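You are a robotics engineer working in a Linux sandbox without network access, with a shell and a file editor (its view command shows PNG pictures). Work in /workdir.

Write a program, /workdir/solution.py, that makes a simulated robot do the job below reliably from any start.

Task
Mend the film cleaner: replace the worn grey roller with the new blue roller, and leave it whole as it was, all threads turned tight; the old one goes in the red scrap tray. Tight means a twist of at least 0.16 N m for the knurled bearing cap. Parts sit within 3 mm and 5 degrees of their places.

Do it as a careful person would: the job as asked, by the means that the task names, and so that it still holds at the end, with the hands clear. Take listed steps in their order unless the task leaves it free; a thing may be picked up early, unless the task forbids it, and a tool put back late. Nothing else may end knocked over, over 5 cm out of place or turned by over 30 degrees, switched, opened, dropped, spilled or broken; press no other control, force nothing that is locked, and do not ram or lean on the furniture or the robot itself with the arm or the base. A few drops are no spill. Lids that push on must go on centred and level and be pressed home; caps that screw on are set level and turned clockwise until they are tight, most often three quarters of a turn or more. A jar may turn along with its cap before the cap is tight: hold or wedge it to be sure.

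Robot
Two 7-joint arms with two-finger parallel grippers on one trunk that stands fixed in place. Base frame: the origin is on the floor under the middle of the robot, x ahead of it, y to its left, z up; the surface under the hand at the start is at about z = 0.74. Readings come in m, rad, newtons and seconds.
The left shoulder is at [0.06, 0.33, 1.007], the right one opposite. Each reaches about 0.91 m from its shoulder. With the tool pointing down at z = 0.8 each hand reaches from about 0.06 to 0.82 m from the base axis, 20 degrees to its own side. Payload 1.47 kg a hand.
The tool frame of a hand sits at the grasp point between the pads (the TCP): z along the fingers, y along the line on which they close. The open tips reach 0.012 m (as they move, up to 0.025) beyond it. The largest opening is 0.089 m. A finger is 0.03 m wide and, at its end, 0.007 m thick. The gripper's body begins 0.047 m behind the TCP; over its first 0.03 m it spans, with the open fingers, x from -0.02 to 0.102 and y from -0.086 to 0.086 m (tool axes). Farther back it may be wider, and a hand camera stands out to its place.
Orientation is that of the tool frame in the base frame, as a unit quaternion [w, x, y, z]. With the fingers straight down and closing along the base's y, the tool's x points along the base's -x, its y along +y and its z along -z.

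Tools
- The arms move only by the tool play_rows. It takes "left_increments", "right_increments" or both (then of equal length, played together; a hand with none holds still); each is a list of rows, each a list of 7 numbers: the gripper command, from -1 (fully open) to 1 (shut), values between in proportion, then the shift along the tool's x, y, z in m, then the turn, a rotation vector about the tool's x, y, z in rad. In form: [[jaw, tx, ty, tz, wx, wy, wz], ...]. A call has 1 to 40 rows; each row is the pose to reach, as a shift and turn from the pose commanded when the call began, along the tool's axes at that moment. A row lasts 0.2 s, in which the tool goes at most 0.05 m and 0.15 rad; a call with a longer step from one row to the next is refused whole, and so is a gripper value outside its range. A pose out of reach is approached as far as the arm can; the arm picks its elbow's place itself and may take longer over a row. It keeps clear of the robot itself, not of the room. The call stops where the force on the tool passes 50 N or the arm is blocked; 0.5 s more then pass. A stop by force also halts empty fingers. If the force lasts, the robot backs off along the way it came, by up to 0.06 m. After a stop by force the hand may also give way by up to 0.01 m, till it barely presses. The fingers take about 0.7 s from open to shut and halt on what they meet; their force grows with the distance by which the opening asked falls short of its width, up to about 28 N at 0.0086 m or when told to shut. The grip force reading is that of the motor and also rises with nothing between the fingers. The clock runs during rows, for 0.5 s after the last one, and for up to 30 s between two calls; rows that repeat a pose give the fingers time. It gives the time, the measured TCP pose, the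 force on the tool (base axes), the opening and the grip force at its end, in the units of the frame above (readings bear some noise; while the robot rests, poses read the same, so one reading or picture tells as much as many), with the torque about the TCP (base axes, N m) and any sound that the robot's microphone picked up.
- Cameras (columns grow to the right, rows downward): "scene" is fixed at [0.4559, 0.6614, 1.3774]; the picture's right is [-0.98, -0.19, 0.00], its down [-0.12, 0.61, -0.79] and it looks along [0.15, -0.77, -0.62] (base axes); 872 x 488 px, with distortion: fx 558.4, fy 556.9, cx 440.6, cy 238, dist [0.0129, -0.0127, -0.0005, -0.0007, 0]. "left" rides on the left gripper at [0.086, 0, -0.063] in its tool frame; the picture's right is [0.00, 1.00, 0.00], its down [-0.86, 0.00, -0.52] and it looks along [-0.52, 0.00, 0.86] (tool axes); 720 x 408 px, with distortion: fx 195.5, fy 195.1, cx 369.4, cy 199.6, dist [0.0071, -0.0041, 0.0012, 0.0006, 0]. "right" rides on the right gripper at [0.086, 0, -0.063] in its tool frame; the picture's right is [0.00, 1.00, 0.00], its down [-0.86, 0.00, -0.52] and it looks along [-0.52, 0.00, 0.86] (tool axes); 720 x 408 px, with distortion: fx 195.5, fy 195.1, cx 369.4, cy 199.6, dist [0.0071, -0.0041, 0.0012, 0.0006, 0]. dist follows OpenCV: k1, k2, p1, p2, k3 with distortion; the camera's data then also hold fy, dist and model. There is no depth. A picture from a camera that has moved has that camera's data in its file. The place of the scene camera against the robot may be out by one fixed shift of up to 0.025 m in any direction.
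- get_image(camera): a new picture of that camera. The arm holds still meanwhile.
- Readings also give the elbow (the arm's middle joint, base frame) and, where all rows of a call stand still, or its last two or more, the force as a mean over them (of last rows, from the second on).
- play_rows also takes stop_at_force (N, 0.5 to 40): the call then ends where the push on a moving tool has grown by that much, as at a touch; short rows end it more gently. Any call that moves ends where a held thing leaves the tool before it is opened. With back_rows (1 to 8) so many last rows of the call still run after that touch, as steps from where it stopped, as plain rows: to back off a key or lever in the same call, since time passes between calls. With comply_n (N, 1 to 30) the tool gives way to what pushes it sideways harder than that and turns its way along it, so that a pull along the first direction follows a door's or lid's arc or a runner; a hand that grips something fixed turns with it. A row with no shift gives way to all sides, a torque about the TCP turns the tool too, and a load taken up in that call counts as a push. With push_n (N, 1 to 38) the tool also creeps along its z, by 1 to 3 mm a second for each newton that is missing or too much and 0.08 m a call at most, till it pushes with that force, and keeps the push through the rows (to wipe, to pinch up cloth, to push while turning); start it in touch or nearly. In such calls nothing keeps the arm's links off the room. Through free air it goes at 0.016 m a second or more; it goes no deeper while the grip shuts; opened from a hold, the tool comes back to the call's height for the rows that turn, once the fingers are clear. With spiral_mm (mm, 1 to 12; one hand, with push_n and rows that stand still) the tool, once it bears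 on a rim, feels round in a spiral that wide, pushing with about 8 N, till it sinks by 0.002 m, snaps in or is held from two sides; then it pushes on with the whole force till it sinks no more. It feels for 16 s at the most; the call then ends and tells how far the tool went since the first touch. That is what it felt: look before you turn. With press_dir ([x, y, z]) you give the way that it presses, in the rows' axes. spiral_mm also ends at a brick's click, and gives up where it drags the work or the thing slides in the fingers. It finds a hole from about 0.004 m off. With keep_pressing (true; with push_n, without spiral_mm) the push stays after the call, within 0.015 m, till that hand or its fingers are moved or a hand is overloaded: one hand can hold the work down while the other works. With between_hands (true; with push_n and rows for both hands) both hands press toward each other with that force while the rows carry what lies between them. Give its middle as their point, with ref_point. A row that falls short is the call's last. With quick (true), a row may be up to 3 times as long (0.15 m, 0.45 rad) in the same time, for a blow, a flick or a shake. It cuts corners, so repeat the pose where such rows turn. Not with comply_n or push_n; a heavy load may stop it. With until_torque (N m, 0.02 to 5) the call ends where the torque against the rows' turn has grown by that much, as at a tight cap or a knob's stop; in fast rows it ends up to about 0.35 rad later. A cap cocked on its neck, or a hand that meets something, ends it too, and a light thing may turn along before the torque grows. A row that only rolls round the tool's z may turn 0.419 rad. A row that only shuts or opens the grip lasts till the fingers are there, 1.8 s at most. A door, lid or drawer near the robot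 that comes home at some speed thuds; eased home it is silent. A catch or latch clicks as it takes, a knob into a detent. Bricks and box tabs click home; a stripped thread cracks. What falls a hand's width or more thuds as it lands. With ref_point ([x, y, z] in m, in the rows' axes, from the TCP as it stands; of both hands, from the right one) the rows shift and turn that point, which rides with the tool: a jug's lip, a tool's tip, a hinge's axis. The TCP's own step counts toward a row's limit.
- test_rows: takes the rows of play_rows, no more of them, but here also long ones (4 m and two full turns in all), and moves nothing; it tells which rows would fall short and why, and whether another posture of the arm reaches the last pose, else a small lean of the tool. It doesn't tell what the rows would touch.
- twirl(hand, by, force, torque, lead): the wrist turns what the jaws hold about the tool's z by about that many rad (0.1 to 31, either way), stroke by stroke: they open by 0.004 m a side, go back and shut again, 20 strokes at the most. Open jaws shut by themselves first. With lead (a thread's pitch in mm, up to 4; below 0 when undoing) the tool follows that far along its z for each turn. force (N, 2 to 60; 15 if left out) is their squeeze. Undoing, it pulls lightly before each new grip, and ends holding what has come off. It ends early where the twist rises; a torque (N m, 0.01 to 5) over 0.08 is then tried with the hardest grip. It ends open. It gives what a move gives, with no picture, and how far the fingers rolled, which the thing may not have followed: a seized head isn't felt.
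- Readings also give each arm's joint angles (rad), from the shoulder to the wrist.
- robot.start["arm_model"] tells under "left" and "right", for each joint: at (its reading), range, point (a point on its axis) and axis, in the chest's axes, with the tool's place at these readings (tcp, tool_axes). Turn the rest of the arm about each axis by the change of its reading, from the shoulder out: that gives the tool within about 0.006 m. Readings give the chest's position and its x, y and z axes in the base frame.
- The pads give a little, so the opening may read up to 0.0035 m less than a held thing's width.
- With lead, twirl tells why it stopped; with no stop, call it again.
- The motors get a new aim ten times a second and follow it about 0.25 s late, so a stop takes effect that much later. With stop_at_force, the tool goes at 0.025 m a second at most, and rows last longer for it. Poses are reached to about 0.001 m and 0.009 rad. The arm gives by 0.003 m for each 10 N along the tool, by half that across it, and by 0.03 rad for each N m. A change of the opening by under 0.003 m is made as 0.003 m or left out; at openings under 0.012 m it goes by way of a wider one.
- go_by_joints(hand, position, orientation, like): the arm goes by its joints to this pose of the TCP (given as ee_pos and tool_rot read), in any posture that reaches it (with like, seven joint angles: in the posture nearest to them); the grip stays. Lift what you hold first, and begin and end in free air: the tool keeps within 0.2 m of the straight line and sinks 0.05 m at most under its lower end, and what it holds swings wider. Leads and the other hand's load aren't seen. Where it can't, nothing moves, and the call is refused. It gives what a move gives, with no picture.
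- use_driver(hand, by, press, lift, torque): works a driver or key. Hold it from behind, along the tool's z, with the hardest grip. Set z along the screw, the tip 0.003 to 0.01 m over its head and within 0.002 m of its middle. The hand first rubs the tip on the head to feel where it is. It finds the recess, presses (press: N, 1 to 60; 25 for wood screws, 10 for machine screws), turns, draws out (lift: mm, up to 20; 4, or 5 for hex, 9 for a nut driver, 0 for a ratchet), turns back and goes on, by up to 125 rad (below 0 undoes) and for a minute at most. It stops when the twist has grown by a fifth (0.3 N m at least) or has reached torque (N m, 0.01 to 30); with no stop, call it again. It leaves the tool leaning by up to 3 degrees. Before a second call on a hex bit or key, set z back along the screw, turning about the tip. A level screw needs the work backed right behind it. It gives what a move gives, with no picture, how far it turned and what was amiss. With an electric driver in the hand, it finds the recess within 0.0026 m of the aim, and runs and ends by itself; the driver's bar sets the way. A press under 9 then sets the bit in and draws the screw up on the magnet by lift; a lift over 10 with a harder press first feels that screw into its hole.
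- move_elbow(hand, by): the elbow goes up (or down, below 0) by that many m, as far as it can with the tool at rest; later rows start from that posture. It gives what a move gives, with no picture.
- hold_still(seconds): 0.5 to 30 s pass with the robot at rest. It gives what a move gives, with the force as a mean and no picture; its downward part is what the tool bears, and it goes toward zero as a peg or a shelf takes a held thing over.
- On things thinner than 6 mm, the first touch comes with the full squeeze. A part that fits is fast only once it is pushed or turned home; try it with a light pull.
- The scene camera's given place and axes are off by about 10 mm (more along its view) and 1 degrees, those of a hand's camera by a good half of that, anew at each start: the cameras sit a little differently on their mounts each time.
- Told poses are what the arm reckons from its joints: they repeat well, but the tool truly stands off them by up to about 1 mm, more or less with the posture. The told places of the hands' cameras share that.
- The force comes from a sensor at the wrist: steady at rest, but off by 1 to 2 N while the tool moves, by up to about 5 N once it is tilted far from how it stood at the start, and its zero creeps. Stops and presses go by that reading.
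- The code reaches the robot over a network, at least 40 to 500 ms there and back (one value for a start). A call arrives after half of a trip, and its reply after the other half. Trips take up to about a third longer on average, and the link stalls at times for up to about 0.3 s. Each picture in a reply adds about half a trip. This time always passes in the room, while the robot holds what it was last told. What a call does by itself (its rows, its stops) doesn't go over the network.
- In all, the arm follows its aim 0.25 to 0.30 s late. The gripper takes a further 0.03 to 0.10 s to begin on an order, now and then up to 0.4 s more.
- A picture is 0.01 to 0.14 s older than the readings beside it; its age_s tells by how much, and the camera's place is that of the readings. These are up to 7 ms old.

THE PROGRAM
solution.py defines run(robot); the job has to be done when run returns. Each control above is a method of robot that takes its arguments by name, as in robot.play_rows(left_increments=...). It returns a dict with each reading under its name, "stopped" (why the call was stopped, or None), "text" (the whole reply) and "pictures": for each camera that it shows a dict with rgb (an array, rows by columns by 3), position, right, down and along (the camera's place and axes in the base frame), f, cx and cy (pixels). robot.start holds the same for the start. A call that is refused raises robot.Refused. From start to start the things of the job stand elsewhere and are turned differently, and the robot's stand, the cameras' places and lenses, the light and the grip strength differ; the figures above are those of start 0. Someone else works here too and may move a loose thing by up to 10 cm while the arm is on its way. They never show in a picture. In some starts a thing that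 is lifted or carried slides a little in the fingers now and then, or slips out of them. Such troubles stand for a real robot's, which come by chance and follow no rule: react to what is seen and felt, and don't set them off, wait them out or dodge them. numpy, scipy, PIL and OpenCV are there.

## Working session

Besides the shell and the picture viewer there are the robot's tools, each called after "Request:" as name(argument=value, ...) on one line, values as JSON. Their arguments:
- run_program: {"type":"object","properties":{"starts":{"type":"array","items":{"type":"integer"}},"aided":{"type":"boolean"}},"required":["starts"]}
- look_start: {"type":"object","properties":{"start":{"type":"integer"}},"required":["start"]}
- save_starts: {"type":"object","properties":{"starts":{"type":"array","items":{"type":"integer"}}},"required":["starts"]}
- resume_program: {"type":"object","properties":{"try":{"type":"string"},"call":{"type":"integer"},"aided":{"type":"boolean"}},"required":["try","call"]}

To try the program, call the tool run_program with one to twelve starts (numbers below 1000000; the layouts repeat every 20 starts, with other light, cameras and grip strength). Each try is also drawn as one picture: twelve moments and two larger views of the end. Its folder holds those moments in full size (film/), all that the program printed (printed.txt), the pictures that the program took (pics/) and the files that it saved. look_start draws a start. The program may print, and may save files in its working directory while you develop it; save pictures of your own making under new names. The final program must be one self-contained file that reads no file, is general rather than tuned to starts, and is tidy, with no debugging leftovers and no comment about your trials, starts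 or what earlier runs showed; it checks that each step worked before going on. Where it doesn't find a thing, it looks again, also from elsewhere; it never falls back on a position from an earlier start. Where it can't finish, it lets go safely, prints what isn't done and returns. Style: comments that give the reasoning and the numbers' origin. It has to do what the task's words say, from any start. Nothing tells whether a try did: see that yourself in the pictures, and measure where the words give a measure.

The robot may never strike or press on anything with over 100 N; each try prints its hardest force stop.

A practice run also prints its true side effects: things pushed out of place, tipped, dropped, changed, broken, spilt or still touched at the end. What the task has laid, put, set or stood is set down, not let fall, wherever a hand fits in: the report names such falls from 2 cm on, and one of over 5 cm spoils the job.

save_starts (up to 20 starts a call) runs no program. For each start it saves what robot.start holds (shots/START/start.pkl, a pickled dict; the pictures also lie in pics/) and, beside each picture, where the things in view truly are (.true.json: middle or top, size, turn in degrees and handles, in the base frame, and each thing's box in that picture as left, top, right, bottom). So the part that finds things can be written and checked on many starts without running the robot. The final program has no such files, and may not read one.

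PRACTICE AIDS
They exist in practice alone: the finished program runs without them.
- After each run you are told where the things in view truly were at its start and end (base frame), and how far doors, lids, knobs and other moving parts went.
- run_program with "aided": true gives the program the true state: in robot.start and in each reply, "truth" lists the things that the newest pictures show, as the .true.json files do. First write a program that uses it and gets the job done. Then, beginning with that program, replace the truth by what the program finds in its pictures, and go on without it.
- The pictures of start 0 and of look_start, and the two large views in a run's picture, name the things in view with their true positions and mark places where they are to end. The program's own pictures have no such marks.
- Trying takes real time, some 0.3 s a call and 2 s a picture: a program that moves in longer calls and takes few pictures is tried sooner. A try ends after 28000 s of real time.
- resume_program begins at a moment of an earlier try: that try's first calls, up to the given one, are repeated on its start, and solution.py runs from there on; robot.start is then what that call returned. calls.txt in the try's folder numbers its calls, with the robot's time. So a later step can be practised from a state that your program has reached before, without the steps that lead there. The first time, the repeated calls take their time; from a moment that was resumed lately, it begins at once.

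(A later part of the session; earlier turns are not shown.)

```bash
cd /workdir; sed -n 520,1030p w/sol.py
```

```text
        self.pose = self.aim = self.measured()


# ---------------------------------------------------------------- the job

# The TCP over a cap's top and a roller's axis: the pads then cover the knob, or reach well past
# the roller's widest part, while their tips stay clear of the plate and of the roller's rest.
CAP_GRIP, ROLLER_GRIP = 0.003, 0.011
TIGHT, SNUG = 0.16, 0.26            # the task's least twist, and one just short of the thread's hard stop
TRIES = 4
# Where to look for a thing, ahead and outward of where it is expected: near by first. A picture
# covers about 0.3 m each way.
LOOKOUTS = (0, 0.07), (0, -0.07), (-0.12, 0), (0, 0.2), (0, -0.2), (0.12, 0), (-0.2, -0.35), (-0.2, 0.35)


class Job:
    def __init__(self, robot):
        self.robot = robot
        self.hands = self.left, self.right = Hand(robot, "left"), Hand(robot, "right")
        self.table = 0.74           # as told, until it is felt
        self.studs = {}             # for each hand: the dot of its cap when that is tight,
        self.seen_studs = {}        # the same as it looks from where that hand fits a roller,
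        self.caps = {}              # and where that dot was last
        self.rollers = {}           # for each colour: x, y, z and heading, as last known
        self.tray = None

    @property
    def carry_z(self):
        """The TCP's height with a load. The studs and a fitted roller stand 0.049 m high, a cap
        hangs 0.033 m under the TCP, and 0.011 m are left for a part that slides in the fingers.
        Loads go no higher, so that one that slips out doesn't fall far."""
        return self.table + 0.093

    @property
    def clear_z(self):
        """The TCP's height at which the fingertips pass 0.02 m over everything."""
        return self.table + CAP_TOP + TIP_REACH + 0.02

    def other(self, hand):
        return self.right if hand is self.left else self.left

    def other_cap(self, hand):
        return self.caps.get(self.other(hand), self.studs[self.other(hand)])

    def outward(self, hand):
        """The direction along the roller's axis towards this hand's stud."""
        return level(heading(self.studs[hand] - self.studs[self.other(hand)]))

    def front(self):
        """The direction across the roller's axis towards the robot."""
        return np.cross(UP, self.outward(self.left))

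    def seat(self):
        """x, y, z and heading of a roller that lies in the slots."""
        middle = at(sum(self.studs.values()) / 2, self.table + AXLE_HEIGHT)
        return np.r_[middle, heading(self.outward(self.left))]

    # ------------------------------------------------------------ looking for things

    def survey(self, hand, point):
        """A picture from 0.2 m over a point, or as near to that as the arm moves with ease:
        neither folded up, nor stretched out, nor swung across the chest."""
        out = np.clip(apart(point, hand.shoulder) - 0.04, 0.46, 0.6)
        place = hand.shoulder + out * level(np.clip(heading(point[:3] - hand.shoulder), -1, 1))
        hand.open(JAW_SPAN)
        roll = ROLL_MIN if hand is self.left else ROLL_MAX
        hand.travel(hand.pose_at(at(place, point[2] + 0.2), roll), self.clear_z)
        return hand.look()

    def on_leaflet(self, view, thing):
        """Whether a thing may be only its picture on the leaflet. Those show more than 0.13 m
        behind the cleaner's axis, with white paper round them."""
        behind = self.studs and (self.seat()[:3] - thing[:3]) @ self.front() > 0.13
        return behind and np.mean(view.sample(grid(thing, 0.1, 0.005))[..., 1] > 160) > 0.04

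    def seek(self, hand, name, find, around, but=()):
        """Look from one place after another until two lines of sight to a thing meet just over
        the table, which gives its height too. Look-alikes at the places `but` are passed over."""
        sightings = []
        for ahead, aside in LOOKOUTS:
            place = around[:3] + [ahead, aside * hand.side, 0]
            if apart(place, self.other(hand).pose) < 0.3:       # each hand is 0.12 m in radius
                continue
            view = self.survey(hand, place)
            things = [thing for thing in find(view, place, 0.3) if not self.on_leaflet(view, thing)]
            things.sort(key=lambda thing: apart(thing, around))
            for thing, (eye, earlier) in product(things, sightings):
                point, miss = crossing(view.eye, thing[:3], eye, earlier[:3])
                is_sure = apart(eye, view.eye) > 0.05 and miss < 0.01 and abs(point[2] - around[2]) < 0.05
                if is_sure and nearest(but, point, 0.03) is None:
                    return np.r_[point, thing[3:]]
            sightings += [(view.eye, thing) for thing in things]
        raise Lost(f"the {name} is nowhere to be seen")

    def approach(self, hand, name, find, thing, hover, but=()):
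        """Go to the pose `hover(thing)` and return the thing as it is seen from there. It may
        have been moved or have fallen elsewhere; then it is sought anew."""
        for _ in range(TRIES):
            hand.travel(hover(thing), self.clear_z)
            seen = nearest(find(hand.look(), thing[:3], 0.04), thing, 0.02)
            if seen is not None:
                return seen
            thing = self.seek(hand, name, find, thing, but)
        raise Lost(f"the {name} isn't where it seems to be from above")

    def locate_cleaner(self, hand):
        """Find both studs roughly, beginning in the middle of where both hands reach."""
        middle = at((self.left.shoulder + self.right.shoulder) / 2 + [0.55, 0, 0], self.table + CAP_TOP)
        cleaner = self.seek(hand, "film cleaner", find_cleaners, middle)
        for each in self.hands:
            self.studs[each] = cleaner[:3] + each.side * level(cleaner[3] % np.pi) * CAP_SPACING / 2

    def measure_cap(self, hand):
        """Find this hand's cap exactly, and calibrate its camera on it.

        The camera may sit a centimetre off its told place, while the fits need a millimetre.
        That error turns with the wrist and the dot stays, so views from all round part the two.
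        The dot's height, which they can't part from the camera's, is felt with the fingertips."""
        sightings, top, height_doubt = [], self.studs[hand], 0.01

        def sight(pose):
            hand.go(pose)
            view = hand.look()
            dot = nearest(find_dots(view, top, 0.05), top, 0.05)
            if dot is None:
                self.studs[hand] = self.seek(hand, "cap", find_dots, top, [self.other_cap(hand)])
                raise Failed("the cap's dot isn't in the close picture")
            sightings.append((view.picture, view.project(dot)))
            hand.mount, dot = calibrate(sightings, top, height_doubt)
            return dot

        first, last = (ROLL_MIN, ROLL_MAX)[::hand.side]
        hand.open(JAW_SPAN)
        top = sight(hand.pose_at(top + 0.12 * UP - 0.05 * level(heading(top - hand.shoulder)), first))
        top = sight(hand.pose_at(top + 0.07 * UP, np.pi))
        hand.open(0)
        hand.go(hand.pose_at(top + 0.06 * UP, first))
        if not hand.feel(top[2], TOUCH):
            raise Failed("the fingertips didn't meet the cap")
        top, height_doubt = at(top, hand.pose[2] - TIP_REACH), 0.0001
        hand.mount, top = calibrate(sightings, top, height_doubt)
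        hand.rise_to(hand.pose[2] + 0.006)
        hand.open(JAW_SPAN)
        for roll, height in ((first, 0.03), (np.pi, 0.006), (last, 0.006)):
            top = sight(hand.pose_at(top + height * UP, roll))
        # Last, the dot is put where the end of a held roller's sleeve will show, so that what
        # is left of the camera's error is the same for both, and cancels when the roller is aimed.
        outward = self.outward(hand)
        top = sight(hand.astride(top - 0.07 * outward, heading(-outward), ROLLER_GRIP))
        picture, pixel = sightings[-1]
        self.seen_studs[hand] = View(picture, hand.mount).on_plane(pixel, top[2])
        self.studs[hand] = self.caps[hand] = top
        self.table = top[2] - CAP_TOP
        # The middle two thirds of the worn roller's sleeve serve as a grey card.
        strip = at(top, self.table + AXLE_HEIGHT) - np.outer(np.linspace(0.055, 0.155, 100), outward)
        hand.gain = 120 / np.nanmedian(View(sightings[0][0], hand.mount).sample(strip[None])[0], axis=0)

    def free_spot(self, hand, ahead, radius):
        """A bare bit of table at least that far in front of this hand's stud."""
        spots = [at(self.studs[hand], self.table) + (ahead + more) * self.front() + aside * self.outward(hand)
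                 for more in (0, 0.04) for aside in (-0.04, 0, 0.05, -0.1, 0.1)]
        view = self.survey(hand, spots[0])
        for spot in spots:      # over 4 mm, shade changes a colour by a few percent, an edge by far more
            log = np.log(cv2.GaussianBlur(view.sample(grid(spot, radius, 0.002)), (0, 0), 1) + 10)
            if np.max(np.hypot(*np.gradient(log, axis=(0, 1)))) < 0.06:
                return spot
        raise Failed("there is no bare spot in front of the cleaner")

    # ------------------------------------------------------------ the caps

    def cap_stands(self, hand, rise):
        """Whether the cap between the fingers stands `rise` over its tight place. The camera sees
        the dot 52 degrees from above, so 2 mm of height shift it by 2.6 mm."""
        place = self.studs[hand] + rise * UP
        return nearest(find_dots(hand.look(), place, 0.02), place, 0.0028) is not None

    def straddle_cap(self, hand, top, rolls):
        hand.straddle([hand.pose_at(top + CAP_GRIP * UP, roll) for roll in rolls], self.clear_z)

    def set_cap_down(self, hand, spot, roll, by_z):
        self.caps[hand] = top = spot + CAP_HEIGHT * UP
        hand.travel(hand.pose_at(top + 0.02 * UP, roll), by_z)
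        if not hand.feel(top[2] - 0.008, TOUCH):        # any deeper, the fingertips would meet the table
            raise Failed("the cap didn't meet the table")
        hand.open(0.06)

    def unscrew(self, hand):
        """Turn the cap stroke by stroke until it lifts off its stud; four strokes cover the thread."""
        for stroke in range(8):
            rise = min(ON_THREAD, PITCH * stroke * STROKE / TAU)
            hand.regrip(self.studs[hand] + (CAP_GRIP + rise) * UP, ROLL_MIN)
            before = hand.measured()
            hand.screw(STROKE)
            # The cap pulls the yielding hand onto its axis along the line on which the fingers
            # close; the lines at the two ends of a stroke cross, and so fix that axis.
            ends = np.array([before, hand.measured()])
            lines = level(ends[:, 3] + TAU / 4)[:, :2]
            axis = np.linalg.solve(lines, np.sum(lines * ends[:, :2], axis=1))
            self.studs[hand] = at(axis, self.studs[hand][2])
            if (stroke + 1) * STROKE > TURNS * TAU and not hand.feel(self.carry_z, RUB):
                return
        raise Failed("the cap doesn't come off its stud")

    def look_down_on_cap(self, hand, near):
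        """A view from straight over a toppled cap, the middle of its top, and its knob's side."""
        beside = near - CAMERA_OFFSET * level(heading(near - hand.shoulder))
        hand.travel(hand.pose_at(beside + 0.13 * UP, np.pi), self.clear_z)
        view = hand.look()
        neck = nearest(find_toppled_caps(view, near, 0.05), near, 0.03)
        if neck is None:
            raise Failed("no toppled cap lies under the camera")
        knob = knob_side(view, neck)
        return view, neck if knob is None else neck + 0.009 * level(knob), knob     # half the knob's height

    def stand_cap_up(self, hand):
        """Take a toppled cap to a spot with room for the leaning hand, and turn it upright."""
        spot = self.free_spot(hand, 0.22, 0.06)
        brass = [*self.studs.values(), self.other_cap(hand)]
        cap = self.seek(hand, "cap", find_toppled_caps, at(self.caps[hand], self.table + CAP_HEIGHT), brass)
        view, cap, knob = self.look_down_on_cap(hand, at(cap, max(cap[2] + 0.003, self.table + CAP_HEIGHT)))
        # It may have rolled up against something, so it is first taken wherever the fingers fit in.
        hand.straddle([hand.pose_at(place + CAP_GRIP * UP, hand.either_roll(place, facing))
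                       for place, facing in roomiest_grips(view, cap, knob or 0)[:3]], self.clear_z)
        hand.grip(CAP_HEIGHT, np.hypot(CAP_HEIGHT, CAP_WIDTH))
        self.set_cap_down(hand, spot, np.pi, self.carry_z)
        # The hand will lean over towards its own side, so a lying cap's neck has to point that way.
        roll = np.pi - 1.4 * hand.side
        view, cap, knob = self.look_down_on_cap(hand, self.caps[hand])
        self.straddle_cap(hand, cap, [roll if knob is None else hand.either_roll(cap, knob)])
        hand.grip(CAP_WIDTH)
        faces_knob = knob is not None and np.cos(hand.pose[3] - knob) > 0
        self.set_cap_down(hand, spot, (roll + np.pi * faces_knob) % TAU, hand.pose[2] + 0.015)
        upright = hand.pose_at(spot + CAP_HEIGHT * UP, roll)
        hand.go(upright)
        for _ in range(2 if knob is None else 1):
            self.tip_cap(hand, spot)
        hand.go(upright)

    def tip_cap(self, hand, spot):
        """Give the cap between the open fingers a quarter turn about the line on which they close."""
        def leaning(angle, lift=0.0):
            """The pose with the cap's middle, 0.016 m over the table, as far beyond the TCP."""
            pose = np.r_[hand.pose[:4], angle * level(hand.pose[3] + TAU / 4)[:2]]
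            pose[:3] = spot + (0.016 + lift) * UP - 0.016 * attitude(pose).apply(UP)
            return pose

        # At the first lean the camera, at the last the gripper's body, is still 0.025 m over the table.
        first, last, lift = -0.47, 1.1, 0.012
        hand.go(leaning(first))
        hand.grip(CAP_WIDTH)
        hand.go(leaning(first, lift))
        hand.go(leaning(last, lift))
        hand.feel(hand.pose[2] - lift - 0.008, TOUCH)
        hand.open(CAP_WIDTH + 0.011)

    def pick_cap(self, hand):
        """Take this hand's cap, from its stud or from wherever it stands, and lift it."""
        def hover(dot):             # the fingertips then pass over the studs and a fitted roller
            return hand.pose_at(dot + 0.04 * UP, np.pi)

        def find():
            return self.approach(hand, "cap", find_dots, self.caps[hand], hover, [self.other_cap(hand)])

        try:
            cap = self.caps[hand] = find()
        except Lost:                # its dot shows only while it stands upright
            self.stand_cap_up(hand)
            cap = self.caps[hand] = find()
        if apart(cap, self.studs[hand]) < 0.015:
            self.straddle_cap(hand, self.studs[hand], [np.pi, 1.5 * np.pi])
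            self.unscrew(hand)
            return
        # Two grips crosswise push it onto the tool's axis; the other rolls serve beside an obstacle.
        for roll in (np.pi, 1.5 * np.pi):
            if hand.holding:
                hand.open(LOOSE)
                hand.rise_to(hover(cap)[2])
            self.straddle_cap(hand, cap, roll + np.radians([0, -45, 45, -90]))
            hand.grip(CAP_WIDTH)
        hand.rise_to(max(self.carry_z, hand.pose[2] + 0.02))

    def remove_cap(self, hand):
        spot = self.free_spot(hand, 0.13, 0.036)        # the cleaner's plate reaches 0.08 m to the front
        self.pick_cap(hand)
        self.set_cap_down(hand, spot, hand.roll(hand.pose, hand.pose[3]), self.carry_z)
        top = self.caps[hand]
        hand.rise_to(top[2] + 0.035)
        if nearest(find_dots(hand.look(), top, 0.02), top, 0.01) is None:
            raise Failed("the cap doesn't stand where it was set down")

    def start_cap(self, hand):
        """Lower the held cap onto the start of its thread, feeling round if it lands on the
        stud's rim, which is 5 mm higher."""
        stud = self.studs[hand]
        hand.travel(hand.pose_at(at(stud, self.carry_z), ROLL_MAX), hand.pose[2])
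        self.caps[hand] = stud
        if not hand.feel(stud[2], TOUCH):
            raise Failed("the cap didn't meet its stud")
        if not self.cap_stands(hand, ON_THREAD):
            hand.play([hand.aim] * 2, push_n=5, spiral_mm=4)
            if not self.cap_stands(hand, ON_THREAD):
                raise Failed("the cap doesn't sink onto its thread")

    def run_cap_down(self, hand):
        """Turn the cap to the end of its thread. A twist that rises sooner means it is cocked."""
        turned = 0.0
        for _ in range(6):
            rise = max(0, ON_THREAD - PITCH * turned / TAU)
            hand.regrip(self.studs[hand] + (CAP_GRIP + rise) * UP, ROLL_MAX)
            # The thread takes only under a light push: 1.2 mm of the arm's give make 4 N.
            hand.pose = start = raised(hand.pose, hand.pose[2] - 0.0012)
            # A stop takes effect late, so the stroke that may end the thread goes slowly.
            step = ROLL_STEP if turned + STROKE < TURNS * TAU - 1 else 0.13
            stopped = hand.screw(-STROKE, step, until_torque=0.75 * TIGHT)
            turned += start[3] - hand.pose[3]
            if stopped:
                break
        if not stopped or turned < (TURNS - 0.5) * TAU:
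            raise Failed(f"the cap {'binds' if stopped else 'still spins'} after {turned / TAU:.1f} turns")

    def refit_cap(self, hand):
        self.pick_cap(hand)
        self.start_cap(hand)
        self.run_cap_down(hand)
        hand.regrip(self.studs[hand] + CAP_GRIP * UP, np.pi + 0.5)
        twists = []
        for _ in range(22):         # in small steps: the twist builds up over the last half radian
            hand.screw(-0.04)
            twists.append(hand.read("torque")[2])
            if twists[-1] >= SNUG:
                break
        hand.open(0.06)
        twist = max(twists) - hand.read("torque")[2]        # the open hand reads the sensor's zero
        if twist < 1.25 * TIGHT or not self.cap_stands(hand, 0):        # a margin for its noise
            raise Failed(f"the cap isn't home at a twist of {twist:.2f} N m")
        print(f"The {hand.name} cap is tight at {twist:.2f} N m.")

    # ------------------------------------------------------------ the rollers

    def pick_roller(self, hand, colour):
        """Take a roller, wherever it lies, and lift it. Returns how far its middle lies from the
        fingers the way the camera faces, which is 0 unless something was in their way there."""
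        def grip_pose(roller, along=0.0, aside=0.0):
            """Of the two ways round, that which is less of a turn from the way over the slots."""
            wanted = hand.roll(self.seat(), heading(-self.outward(hand)))
            facing = min(roller[3], roller[3] + np.pi, key=lambda way: abs(hand.roll(roller, way) - wanted))
            place = roller[:3] + along * level(facing) + aside * level(facing + TAU / 4)
            return hand.astride(at(place, max(place[2], self.table + ROLLER_RADIUS)), facing, ROLLER_GRIP)

        name, find = f"{colour} roller", partial(find_bars, colour)
        if colour not in self.rollers:      # the search for the spare begins beside the cleaner
            beside = at(self.studs[hand] + 0.12 * self.outward(hand), self.table + 1.5 * ROLLER_RADIUS)
            self.rollers[colour] = self.seek(hand, name, find, beside)
        hand.open(0.07)
        roller = self.approach(hand, name, find, self.rollers[colour],
                               lambda roller: raised(grip_pose(roller), roller[2] + 0.08))
        doubt = 0.008                       # of a height found from afar; too deep a grip does no harm
        if apart(roller, self.seat()) < 0.02 and askew(roller[3], self.seat()[3]) < 0.06:
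            roller, doubt = self.seat(), 0
        self.rollers[colour] = roller
        hand.go(raised(grip_pose(roller), roller[2] + 0.05))
        if colour == "blue":
            roller, doubt = measure_blue_roller(hand.look(), roller), 0
            if roller is None or apart(roller, self.rollers[colour]) > 0.02:
                raise Failed("the blue roller is no longer under the hand")
        # Where something lies against its middle, a finger may fit in farther along and closer by.
        offsets = [(0, 0), *product((0.028, -0.028), (0.009, -0.009))]
        hand.straddle([grip_pose(roller, *offset) for offset in offsets], self.clear_z, doubt)
        hand.grip(2 * ROLLER_RADIUS)
        # It hangs a good 5 mm less deep than a cap; its 2.4 N and its rubbing in two slots add up.
        if hand.feel(max(self.carry_z - 0.005, hand.pose[2] + 0.02), 2 * RUB):
            raise Failed(f"the {name} is caught on something")
        return (roller[:3] - hand.pose[:3]) @ level(hand.pose[3])

    def carry_roller(self, hand, pose):
        """Go there along a lane 0.045 m in front of the studs: a roller that slipped out over
        a stud would bounce off it, and might roll out of reach."""
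        for corner in (hand.pose, pose):
            to_lane = 0.045 - (corner[:3] - self.seat()[:3]) @ self.front()
            if to_lane > 0:
                hand.go(corner + np.r_[to_lane * self.front(), np.zeros(3)])
        hand.go(pose)

    def scrap_grey_roller(self, hand):
        find = partial(find_bars, "red")
        rim_z, lying_z = self.table + TRAY_HEIGHT, self.table + TRAY_FLOOR + ROLLER_RADIUS
        beside = at(self.studs[hand] + 0.15 * self.outward(hand), rim_z)
        self.tray = raised(self.seek(hand, "red tray", find, beside if self.tray is None else self.tray), rim_z)
        self.rollers.setdefault("grey", self.seat())
        off_middle = self.pick_roller(hand, "grey")
        z = hand.pose[2] - ROLLER_GRIP
        # The tray may have been moved meanwhile. A roller held across it leaves both its ends in view.
        for _ in range(TRIES):
            across = self.tray[3] + TAU / 4
            across += np.pi * round((hand.pose[3] - across) / np.pi)
            self.carry_roller(hand, hand.astride(at(self.tray, z), across, ROLLER_GRIP))
            self.rollers["grey"] = raised(self.tray, lying_z)
            seen = nearest(find(hand.look(), self.tray[:3], 0.15), self.tray, 0.15)
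            if seen is None:
                raise Failed("the tray is no longer under the hand")
            moved, self.tray = apart(seen, self.tray) > 0.01, seen
            if not moved:
                break
        along = min(self.tray[3], self.tray[3] + np.pi, key=lambda way: abs(hand.roll(self.tray, way) - np.pi))
        over = at(self.tray, rim_z + ROLLER_RADIUS + 0.008) - off_middle * level(along)
        hand.travel(hand.astride(over, along, ROLLER_GRIP), hand.pose[2])
        if not hand.feel(lying_z, RUB):
            raise Failed("the grey roller didn't meet the tray's floor")
        hand.open(0.046)            # no wider, for the fingers to stay clear of the tray's walls
        hand.rise_to(self.clear_z)
        view = self.survey(hand, at(self.tray, lying_z))
        tray = nearest(find(view, self.tray[:3], 0.15), self.tray, 0.15)
        if tray is None or nearest(find_bars("grey", view, at(tray, lying_z), 0.05), tray, 0.04) is None:
            raise Failed("the grey roller isn't seen in the tray")

    def lower_into_slots(self, hand, home):
        """Lower the held roller towards the hand's pose `home`; True if it gets there."""
        hand.go(raised(home, home[2] + 0.028))      # the collars are then just over the studs
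        hand.feel(home[2] - 0.006, RUB)
        # An early touch may be only the axle rubbing in a slot, which a light push overcomes, or
        # its landing on a slot's edge, from where the hand feels its way in.
        for how in ({"keep_pressing": True}, {"spiral_mm": 4}, {"keep_pressing": True}):
            if hand.pose[2] > home[2] + 0.003:
                hand.play([hand.aim] * 9, push_n=RUB, **how)
        return hand.pose[2] < home[2] + 0.004       # on a collar it would lie 6 to 8 mm too high

    def fit_blue_roller(self, hand):
        """Lay the new roller in the slots. Its round axle centres itself across them, but its
        collars have only 1.5 mm of play along them, so it is aimed by its own picture."""
        off_middle = self.pick_roller(hand, "blue")
        outward = self.outward(hand)
        side = np.cross(outward, UP)
        seat = at(self.seen_studs[hand] - outward * CAP_SPACING / 2, self.table + AXLE_HEIGHT)
        above = at(seat, hand.pose[2] - ROLLER_GRIP)
        self.carry_roller(hand, hand.astride(above + off_middle * outward, heading(-outward), ROLLER_GRIP))
        self.rollers["blue"] = self.seat()
        z, nudge = hand.pose[2], np.zeros(3)
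        for _ in range(2 * TRIES):
            roller = measure_blue_roller(hand.look(), np.r_[above, heading(outward)])
            if roller is None:
                raise Failed("the blue roller isn't seen in the fingers")
            if abs(roller[4]) > 0.04:       # it has tipped in the fingers, by more than the picture errs
                hand.go(hand.pose - np.r_[np.zeros(4), roller[4] * side[:2]])
            elif self.lower_into_slots(hand, hand.pose + np.r_[seat + nudge - roller[:3], np.zeros(3)]):
                break
            else:                           # a collar bears, at the end that it lies too far towards
                nudge -= 0.0015 * np.sign(hand.read("torque") @ side) * outward
                hand.rise_to(z)
        else:
            raise Failed("the blue roller doesn't sink into the slots")
        hand.open(LOOSE)
        hand.rise_to(z)
        roller = measure_blue_roller(hand.look(), np.r_[seat, heading(outward)])
        # The task allows 3 mm, and the picture errs by 1 mm.
        if roller is None or apart(roller, seat) > 0.004 or roller[2] > seat[2] + 0.004:
            raise Failed("the blue roller isn't seen lying in the slots")

    # ------------------------------------------------------------ the course of the work

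    def let_go(self, hand):
        """Set down whatever the hand holds, where it is, and withdraw."""
        with suppress(Failed, self.robot.Refused):
            if hand.holding:
                hand.feel(self.table + TIP_REACH, RUB)
        with suppress(Failed, self.robot.Refused):
            hand.open(max(hand.opening, LOOSE))
        with suppress(Failed, self.robot.Refused):
            hand.rest(self.clear_z)

    def attempt(self, what, step, hand):
        """Do a step with the other hand out of the way, anew if it fails; True once it has worked."""
        for _ in range(TRIES):
            try:
                self.other(hand).rest(self.clear_z)
                if hand.is_wound_up():
                    hand.rest(self.clear_z)
                step(hand)
                return True
            except (Failed, self.robot.Refused, ValueError) as trouble:     # the last: an unusable picture
                print(f"Trying to {what}: {trouble}.")
                self.let_go(hand)
        return False

    def run(self):
        steps = [("find the film cleaner", self.locate_cleaner, self.left),
                 ("measure the left cap", self.measure_cap, self.left),
                 ("take the left cap off", self.remove_cap, self.left),
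                 ("measure the right cap", self.measure_cap, self.right),
                 ("take the right cap off", self.remove_cap, self.right),
                 ("lay the grey roller in the tray", self.scrap_grey_roller, self.right),
                 ("fit the blue roller", self.fit_blue_roller, self.left),
                 ("screw the left cap tight", self.refit_cap, self.left),
                 ("screw the right cap tight", self.refit_cap, self.right)]
        while steps and self.attempt(*steps[0]):
            steps.pop(0)
        for hand in self.hands:
            self.let_go(hand)
        if steps:
            print("Not done: " + "; ".join(what for what, _, _ in steps) + ".")
        else:
            print("The film cleaner is mended.")


def run(robot):
    Job(robot).run()
```

View /workdir/runs/020_start1001/film.png

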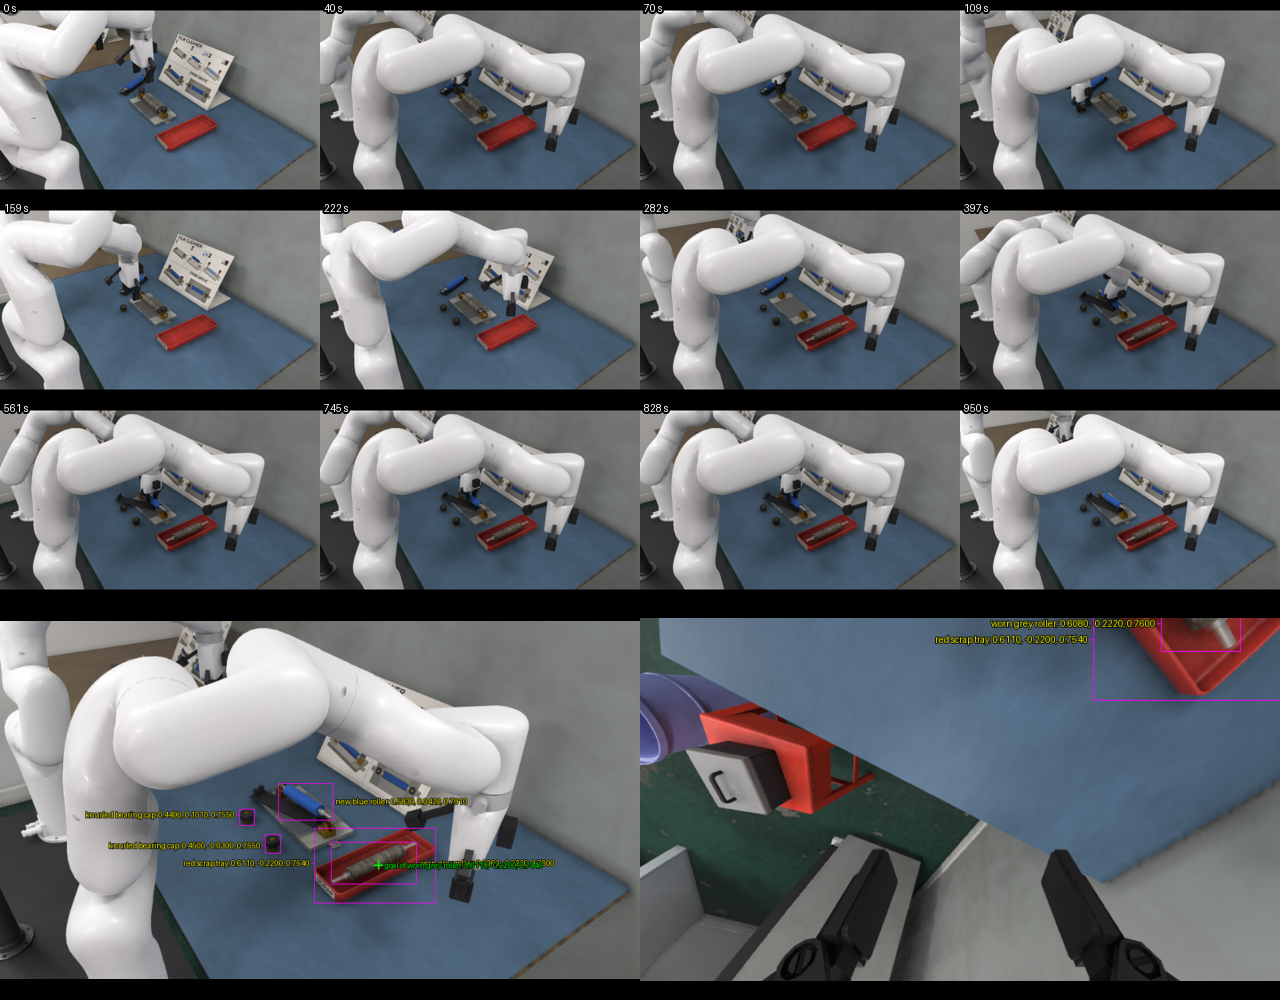

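```bash
cd /workdir; ls runs/020_start1001/pics | grep png | tr '\n' ' '; sed -n 165,260p runs/020_start1001/calls.txt | cut -c1-260; cat w/dbg.py; cat w/mk.sh; cat w/mont.py
```

```text
000_left.png 000_right.png 000_scene.png 005_left.png 007_left.png 009_left.png 012_left.png 021_left.png 024_left.png 026_left.png 029_left.png 033_left.png 037_left.png 070_left.png 076_right.png 079_right.png 088_right.png 090_right.png 093_right.png 095_right.png 099_right.png 102_right.png 132_right.png 137_right.png 139_right.png 143_right.png 154_right.png 163_right.png 168_left.png 170_left.png 172_left.png 175_left.png 179_left.png 181_left.png 183_left.png 185_left.png 201_left.png 204_left.png 206_left.png 209_left.png 212_left.png 223_left.png 227_left.png 229_left.png 238_left.png 247_left.png 249_left.png 258_left.png 266_left.png 284_left.png 286_left.png 296_left.png 305_left.png 307_left.png 316_left.png 324_left.png 333_left.png 342_left.png 350_left.png 366_left.png 368_left.png 378_left.png 380_left.png 388_left.png 397_left.png 406_left.png 414_left.png 423_left.png 431_left.png 165 336.6 s play_rows
166 336.8 s get_image
167 338.2 s play_rows
168 343.2 s play_rows
169 343.4 s get_image
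170 345.6 s play_rows
171 345.7 s get_image
172 352.0 s play_rows
173 353.0 s play_rows
174 353.2 s get_image
175 354.4 s play_rows
176 354.5 s get_image
177 356.1 s play_rows
178 357.1 s play_rows
179 359.4 s play_rows
180 360.6 s play_rows
181 363.6 s play_rows
182 364.7 s play_rows
183 367.4 s play_rows
184 368.4 s play_rows
185 369.6 s play_rows
186 370.7 s play_rows
187 370.8 s get_image
188 372.1 s play_rows
189 373.2 s play_rows
190 373.3 s get_image
191 374.6 s play_rows
192 374.8 s get_image
193 375.9 s play_rows
194 377.1 s play_rows
195 379.7 s play_rows
196 396.6 s play_rows
197 399.2 s play_rows
198 400.3 s play_rows
199 401.3 s play_rows
200 401.5 s get_image
201 402.6 s play_rows
202 403.8 s play_rows
203 406.4 s play_rows
204 423.3 s play_rows
205 426.0 s play_rows
206 427.2 s play_rows
207 428.2 s play_rows
208 428.3 s get_image
209 429.5 s play_rows
210 429.6 s get_image
211 430.7 s play_rows
212 431.8 s play_rows
213 434.5 s play_rows
214 451.3 s play_rows
215 454.0 s play_rows
216 455.0 s play_rows
217 456.1 s play_rows
218 456.2 s get_image
219 457.5 s play_rows
220 458.6 s play_rows
221 461.2 s play_rows
222 478.3 s play_rows
223 480.9 s play_rows
224 482.0 s play_rows
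225 482.1 s get_image
226 483.4 s play_rows
227 484.5 s play_rows
228 485.9 s play_rows
229 488.6 s play_rows
230 505.4 s play_rows
231 508.1 s play_rows
232 509.2 s play_rows
233 510.3 s play_rows
234 512.2 s play_rows
235 513.4 s play_rows
236 514.7 s play_rows
237 517.9 s play_rows
238 519.1 s go_by_joints
239 520.3 s play_rows
240 523.6 s play_rows
241 524.6 s play_rows
242 524.8 s get_image
243 526.0 s play_rows
244 526.2 s get_image
245 527.5 s play_rows
246 528.5 s play_rows
247 530.2 s play_rows
248 532.1 s play_rows
249 534.2 s play_rows
250 535.5 s play_rows
251 536.6 s play_rows
252 537.8 s play_rows
253 538.0 s get_image
254 540.0 s play_rows
255 541.1 s play_rows
256 543.8 s play_rows
257 560.6 s play_rows
258 563.3 s play_rows
259 564.3 s play_rows
260 565.4 s play_rows


# ================= development wrapper =================
import pickle, sys, traceback
np.set_printoptions(suppress=True, linewidth=250, precision=4)
_n = [0]; _calls = [0]; _notes = []
_print = print
def print(*a): _notes.append(' '.join(map(str, a))); _print('##', *a)
def _who():
    f = sys._getframe(2); names = []
    while f and f.f_code.co_name not in ('attempt', 'run'): names.append(f.f_code.co_name); f = f.f_back
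    return '.'.join(n for n in names[::-1] if n[0] not in '_<')
def _tr(r): return [t for t in (r.get('truth') or []) if 'centre' in t]
_play = Hand.play
def _p(s, poses, **k):
    who = _who()
    if 'HOOK' in globals(): HOOK(s, who, poses, k)
    try: return _play(s, poses, **k)
    finally:
        r = s.reply; m = s.measured(); e = (m - poses[-1]) * 1e3; ih = ''
        ts = [t for t in _tr(r) if np.linalg.norm(t['centre'] - m[:3]) < 0.04 and ('cap' in t['name'] or t['name'].endswith('roller'))]
        if ts: t = ts[0]; ih = f"IH {np.round(attitude(m).inv().apply(t['centre'] - m[:3]) * 1e3, 1)} y{t['yaw']:.0f} t{t['tilt']} z{t['centre'][2]}"
        _print(f"t{r['time']:.0f} {s.name[0]} {who[-34:]}", m[:4], 'e', np.round(e[:3], 1), np.round(e[3:]).astype(int), 'F', s.read('ft_force'), 'T', s.read('torque'), 'w', s.read('width'), 'j', s.read('joint angles')[[0, 1, 2, 6]].round(1), (r['stopped'] or '')[29:60], ih)
Hand.play = _p
def _l(s):
    r = s.robot.get_image(camera=s.name); p = dict(r['pictures'][s.name]); who = _who()
    p.update(reading={k: v for k, v in s.reply.items() if k not in ('pictures', 'arm_model', 'text')}, truth=r.get('truth'), cam=s.name, mount=s.mount, gain=s.gain)
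    pickle.dump(p, open(f'p_{_n[0]:03d}_{s.name[0]}_{who}.pkl', 'wb')); _print('LOOK', _n[0], who); _n[0] += 1
    v = View(r['pictures'][s.name], s.mount, s.gain); v.truth = _tr(r); return v
Hand.look = _l
def _wrap(name):
    f = globals()[name]
    def g(*a):
        out = f(*a); v = [x for x in a if isinstance(x, View)][0]; txt = []
        for o in (out if isinstance(out, list) else [] if out is None else [out]):
            key = 'cap' if name == 'find_dots' else 'blue' if name.startswith('meas') else a[0] if name == 'find_bars' else 'cap' if 'cap' in name else 'grey'
            ts = [t for t in getattr(v, 'truth', []) if key in t['name'] and apart(t['centre'], o) < 0.05]
            txt.append(f"{o}" + (f" err {np.round((o[:3] - ts[0]['centre'] - (0.015 * UP if name == 'find_dots' else 0)) * 1e3, 1)}" if ts else ''))
        _print('   ', name, a[0] if isinstance(a[0], str) else '', '; '.join(txt) or 'NONE')
        return out
    globals()[name] = g
for _name in [k for k in list(globals()) if k.startswith(('find_', 'measure_'))]: _wrap(_name)
_ks = knob_side
def knob_side(view, sleeve):
    out = _ks(view, sleeve); _print('    KNOB', out, [t for t in view.truth if 'cap' in t['name'] and apart(t['centre'], sleeve) < 0.05]); return out
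_seek = Job.seek
def _s(s, hand, name, *a, **k):
    out = _seek(s, hand, name, *a, **k); _print('    SEEK', name, out); return out
Job.seek = _s
def run(robot):
    job = None
    try:
        job = globals()['JOB'] = Job(robot); job.run()
    except Exception: _notes.append(traceback.format_exc()[-700:]); _print(traceback.format_exc())
    finally:
        if job: _print('STATE table', job.table, 'studs', list(job.studs.values()), 'seen', list(job.seen_studs.values()), 'mounts', [h.mount * 1e3 for h in job.hands])
        if job: _print('TIME', max(h.reply['time'] for h in job.hands))
        r = robot.get_image(camera='scene')
        for t in _tr(r): _print('END', t)
        _print((' ' * 99 + '\n') * 30)
#!/bin/bash
cd /workdir/w; cat sol.py dbg.py "$@" > ../solution.py; python -m py_compile ../solution.py && echo built
import sys,pickle,numpy as np,cv2
# usage: mont.py out cols scale x0,y0,x1,y1|- files...
out,cols,sc,crop=sys.argv[1],int(sys.argv[2]),float(sys.argv[3]),sys.argv[4]
ims=[]
for f in sys.argv[5:]:
    im=pickle.load(open(f,'rb'))['rgb'][:,:,::-1] if f.endswith('pkl') else cv2.imread(f)
    if crop!='-':
        x0,y0,x1,y1=map(int,crop.split(',')); im=im[y0:y1,x0:x1]
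    im=cv2.resize(np.ascontiguousarray(im),None,fx=sc,fy=sc,interpolation=cv2.INTER_CUBIC if sc>1 else cv2.INTER_AREA)
    cv2.putText(im,'/'.join(f.split('/')[-3:])[-40:],(3,12),0,0.4,(0,255,255),1)
    ims.append(im)
H=max(i.shape[0] for i in ims);W=max(i.shape[1] for i in ims)
ims=[np.pad(i,((0,H-i.shape[0]),(0,W-i.shape[1]),(0,0))) for i in ims]
while len(ims)%cols: ims.append(ims[0]*0)
cv2.imwrite(out,np.vstack([np.hstack(ims[i:i+cols]) for i in range(0,len(ims),cols)]))
```

```bash
cd /workdir/runs/020_start1001/pics; python /workdir/w/mont.py /tmp/m.png 3 0.85 - 209_left.png 212_left.png 223_left.png 227_left.png 229_left.png 238_left.png 247_left.png 249_left.png 258_left.png 286_left.png 296_left.png 305_left.png
```

```text
(no output)
```

View /tmp/m.png

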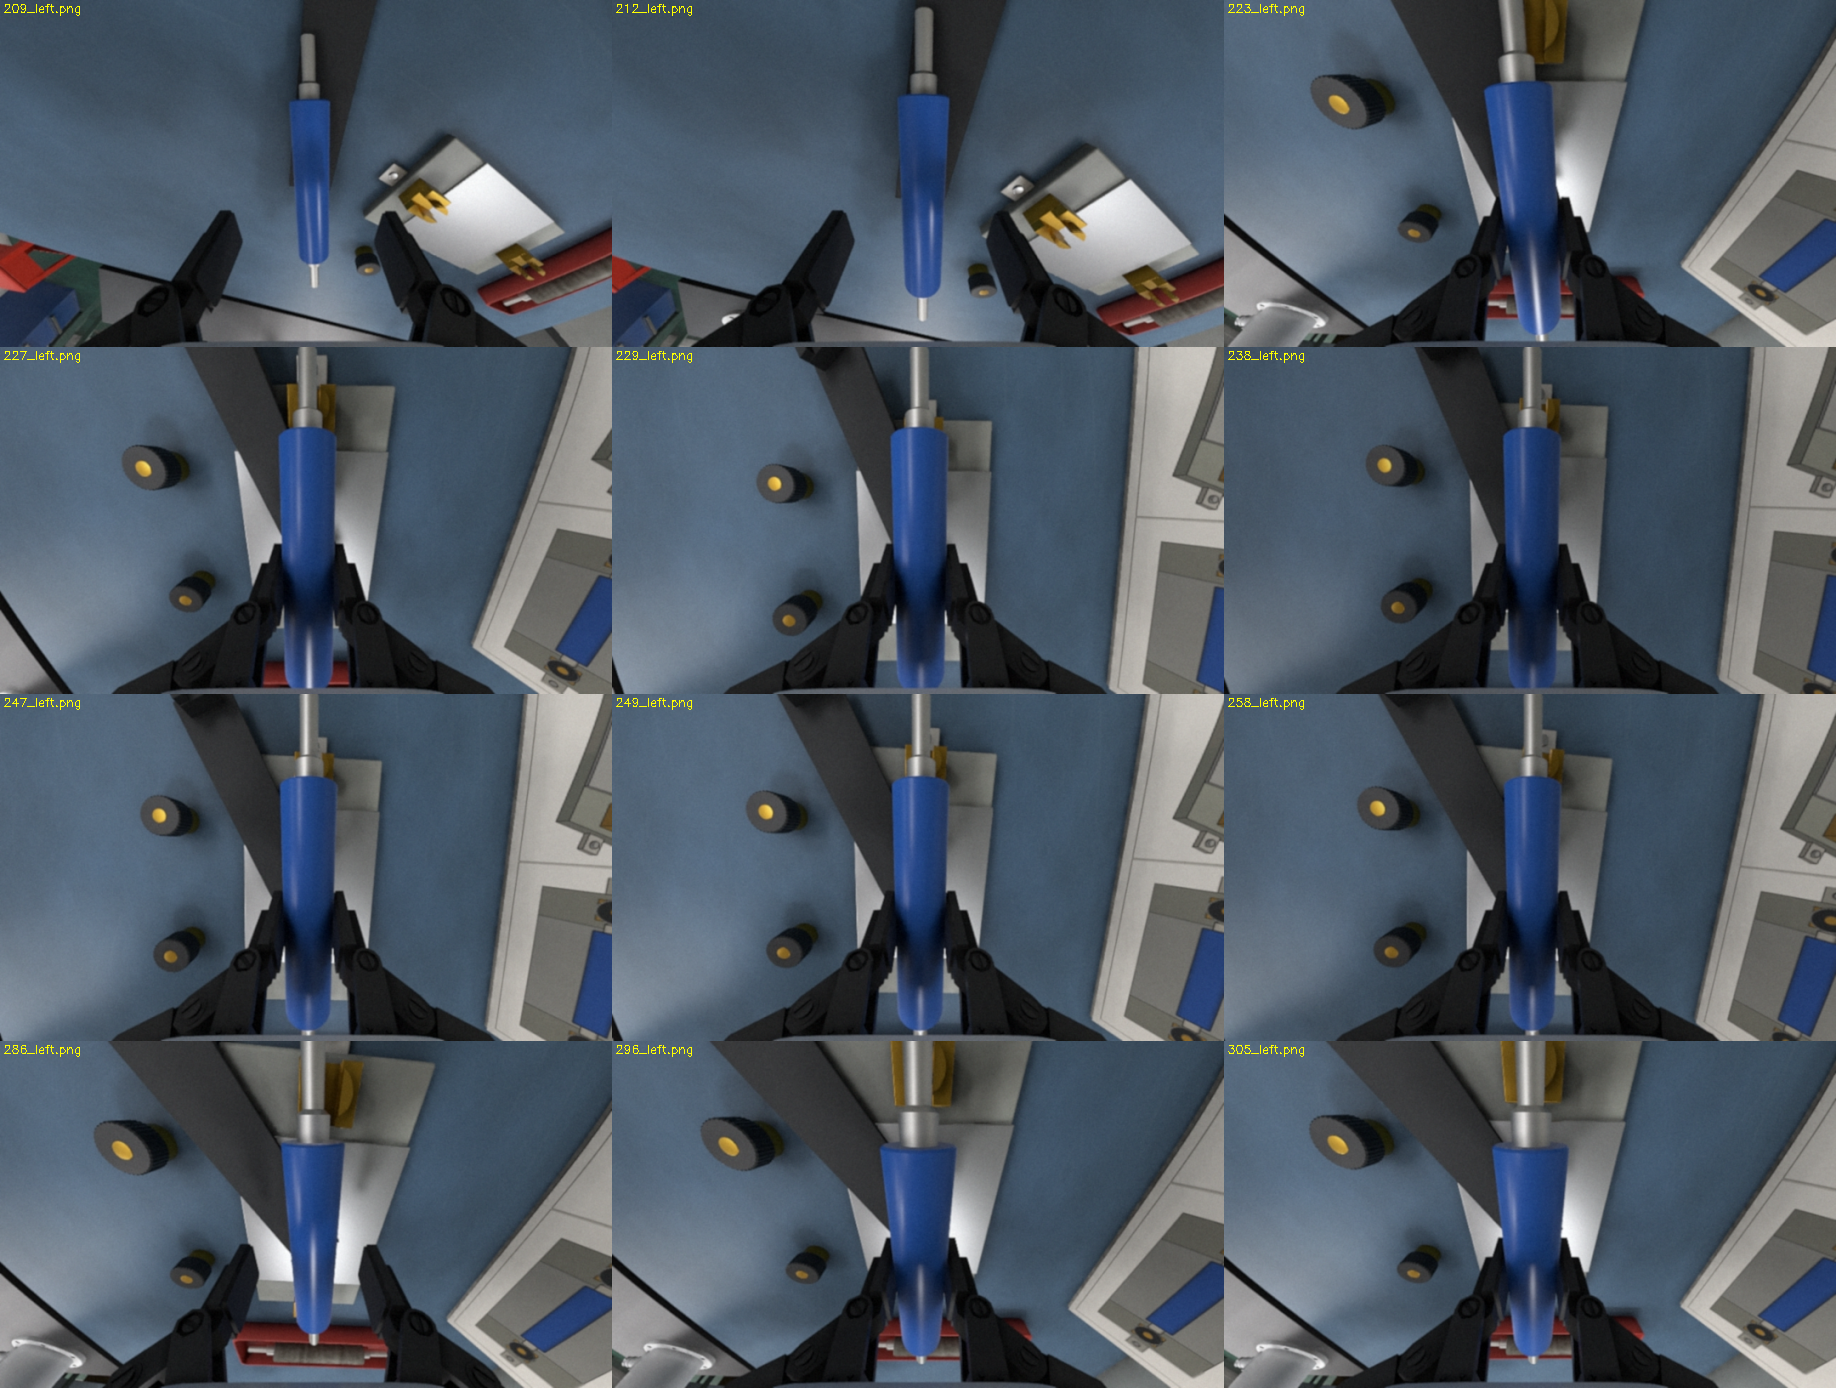

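```bash
cd /workdir/runs/020_start1001/pics; python /workdir/w/mont.py /tmp/m.png 3 0.85 - 168_left.png 170_left.png 172_left.png 175_left.png 179_left.png 181_left.png 183_left.png 185_left.png 201_left.png 204_left.png 206_left.png 209_left.png; cd ../film;  python /workdir/w/mont.py /tmp/m2.png 2 1 - 00_0s.png 06_282s.png 07_397s.png 11_950s.png; sed -n 135,166p ../calls.txt
```

```text
135 282.3 s play_rows
136 282.4 s get_image
137 284.7 s play_rows
138 284.8 s get_image
139 286.6 s play_rows
140 286.8 s get_image
141 288.9 s play_rows
142 294.3 s play_rows
143 294.4 s get_image
144 296.1 s play_rows
145 301.2 s play_rows
146 301.4 s get_image
147 303.5 s play_rows
148 303.7 s get_image
149 309.6 s play_rows
150 309.8 s get_image
151 311.1 s play_rows
152 311.2 s get_image
153 312.7 s play_rows
154 313.8 s play_rows
155 317.0 s play_rows
156 318.5 s play_rows
157 321.9 s play_rows
158 323.7 s play_rows
159 325.1 s play_rows
160 326.6 s play_rows
161 327.8 s play_rows
162 331.0 s play_rows
163 332.2 s go_by_joints
164 333.4 s play_rows
165 336.6 s play_rows
166 336.8 s get_image
```

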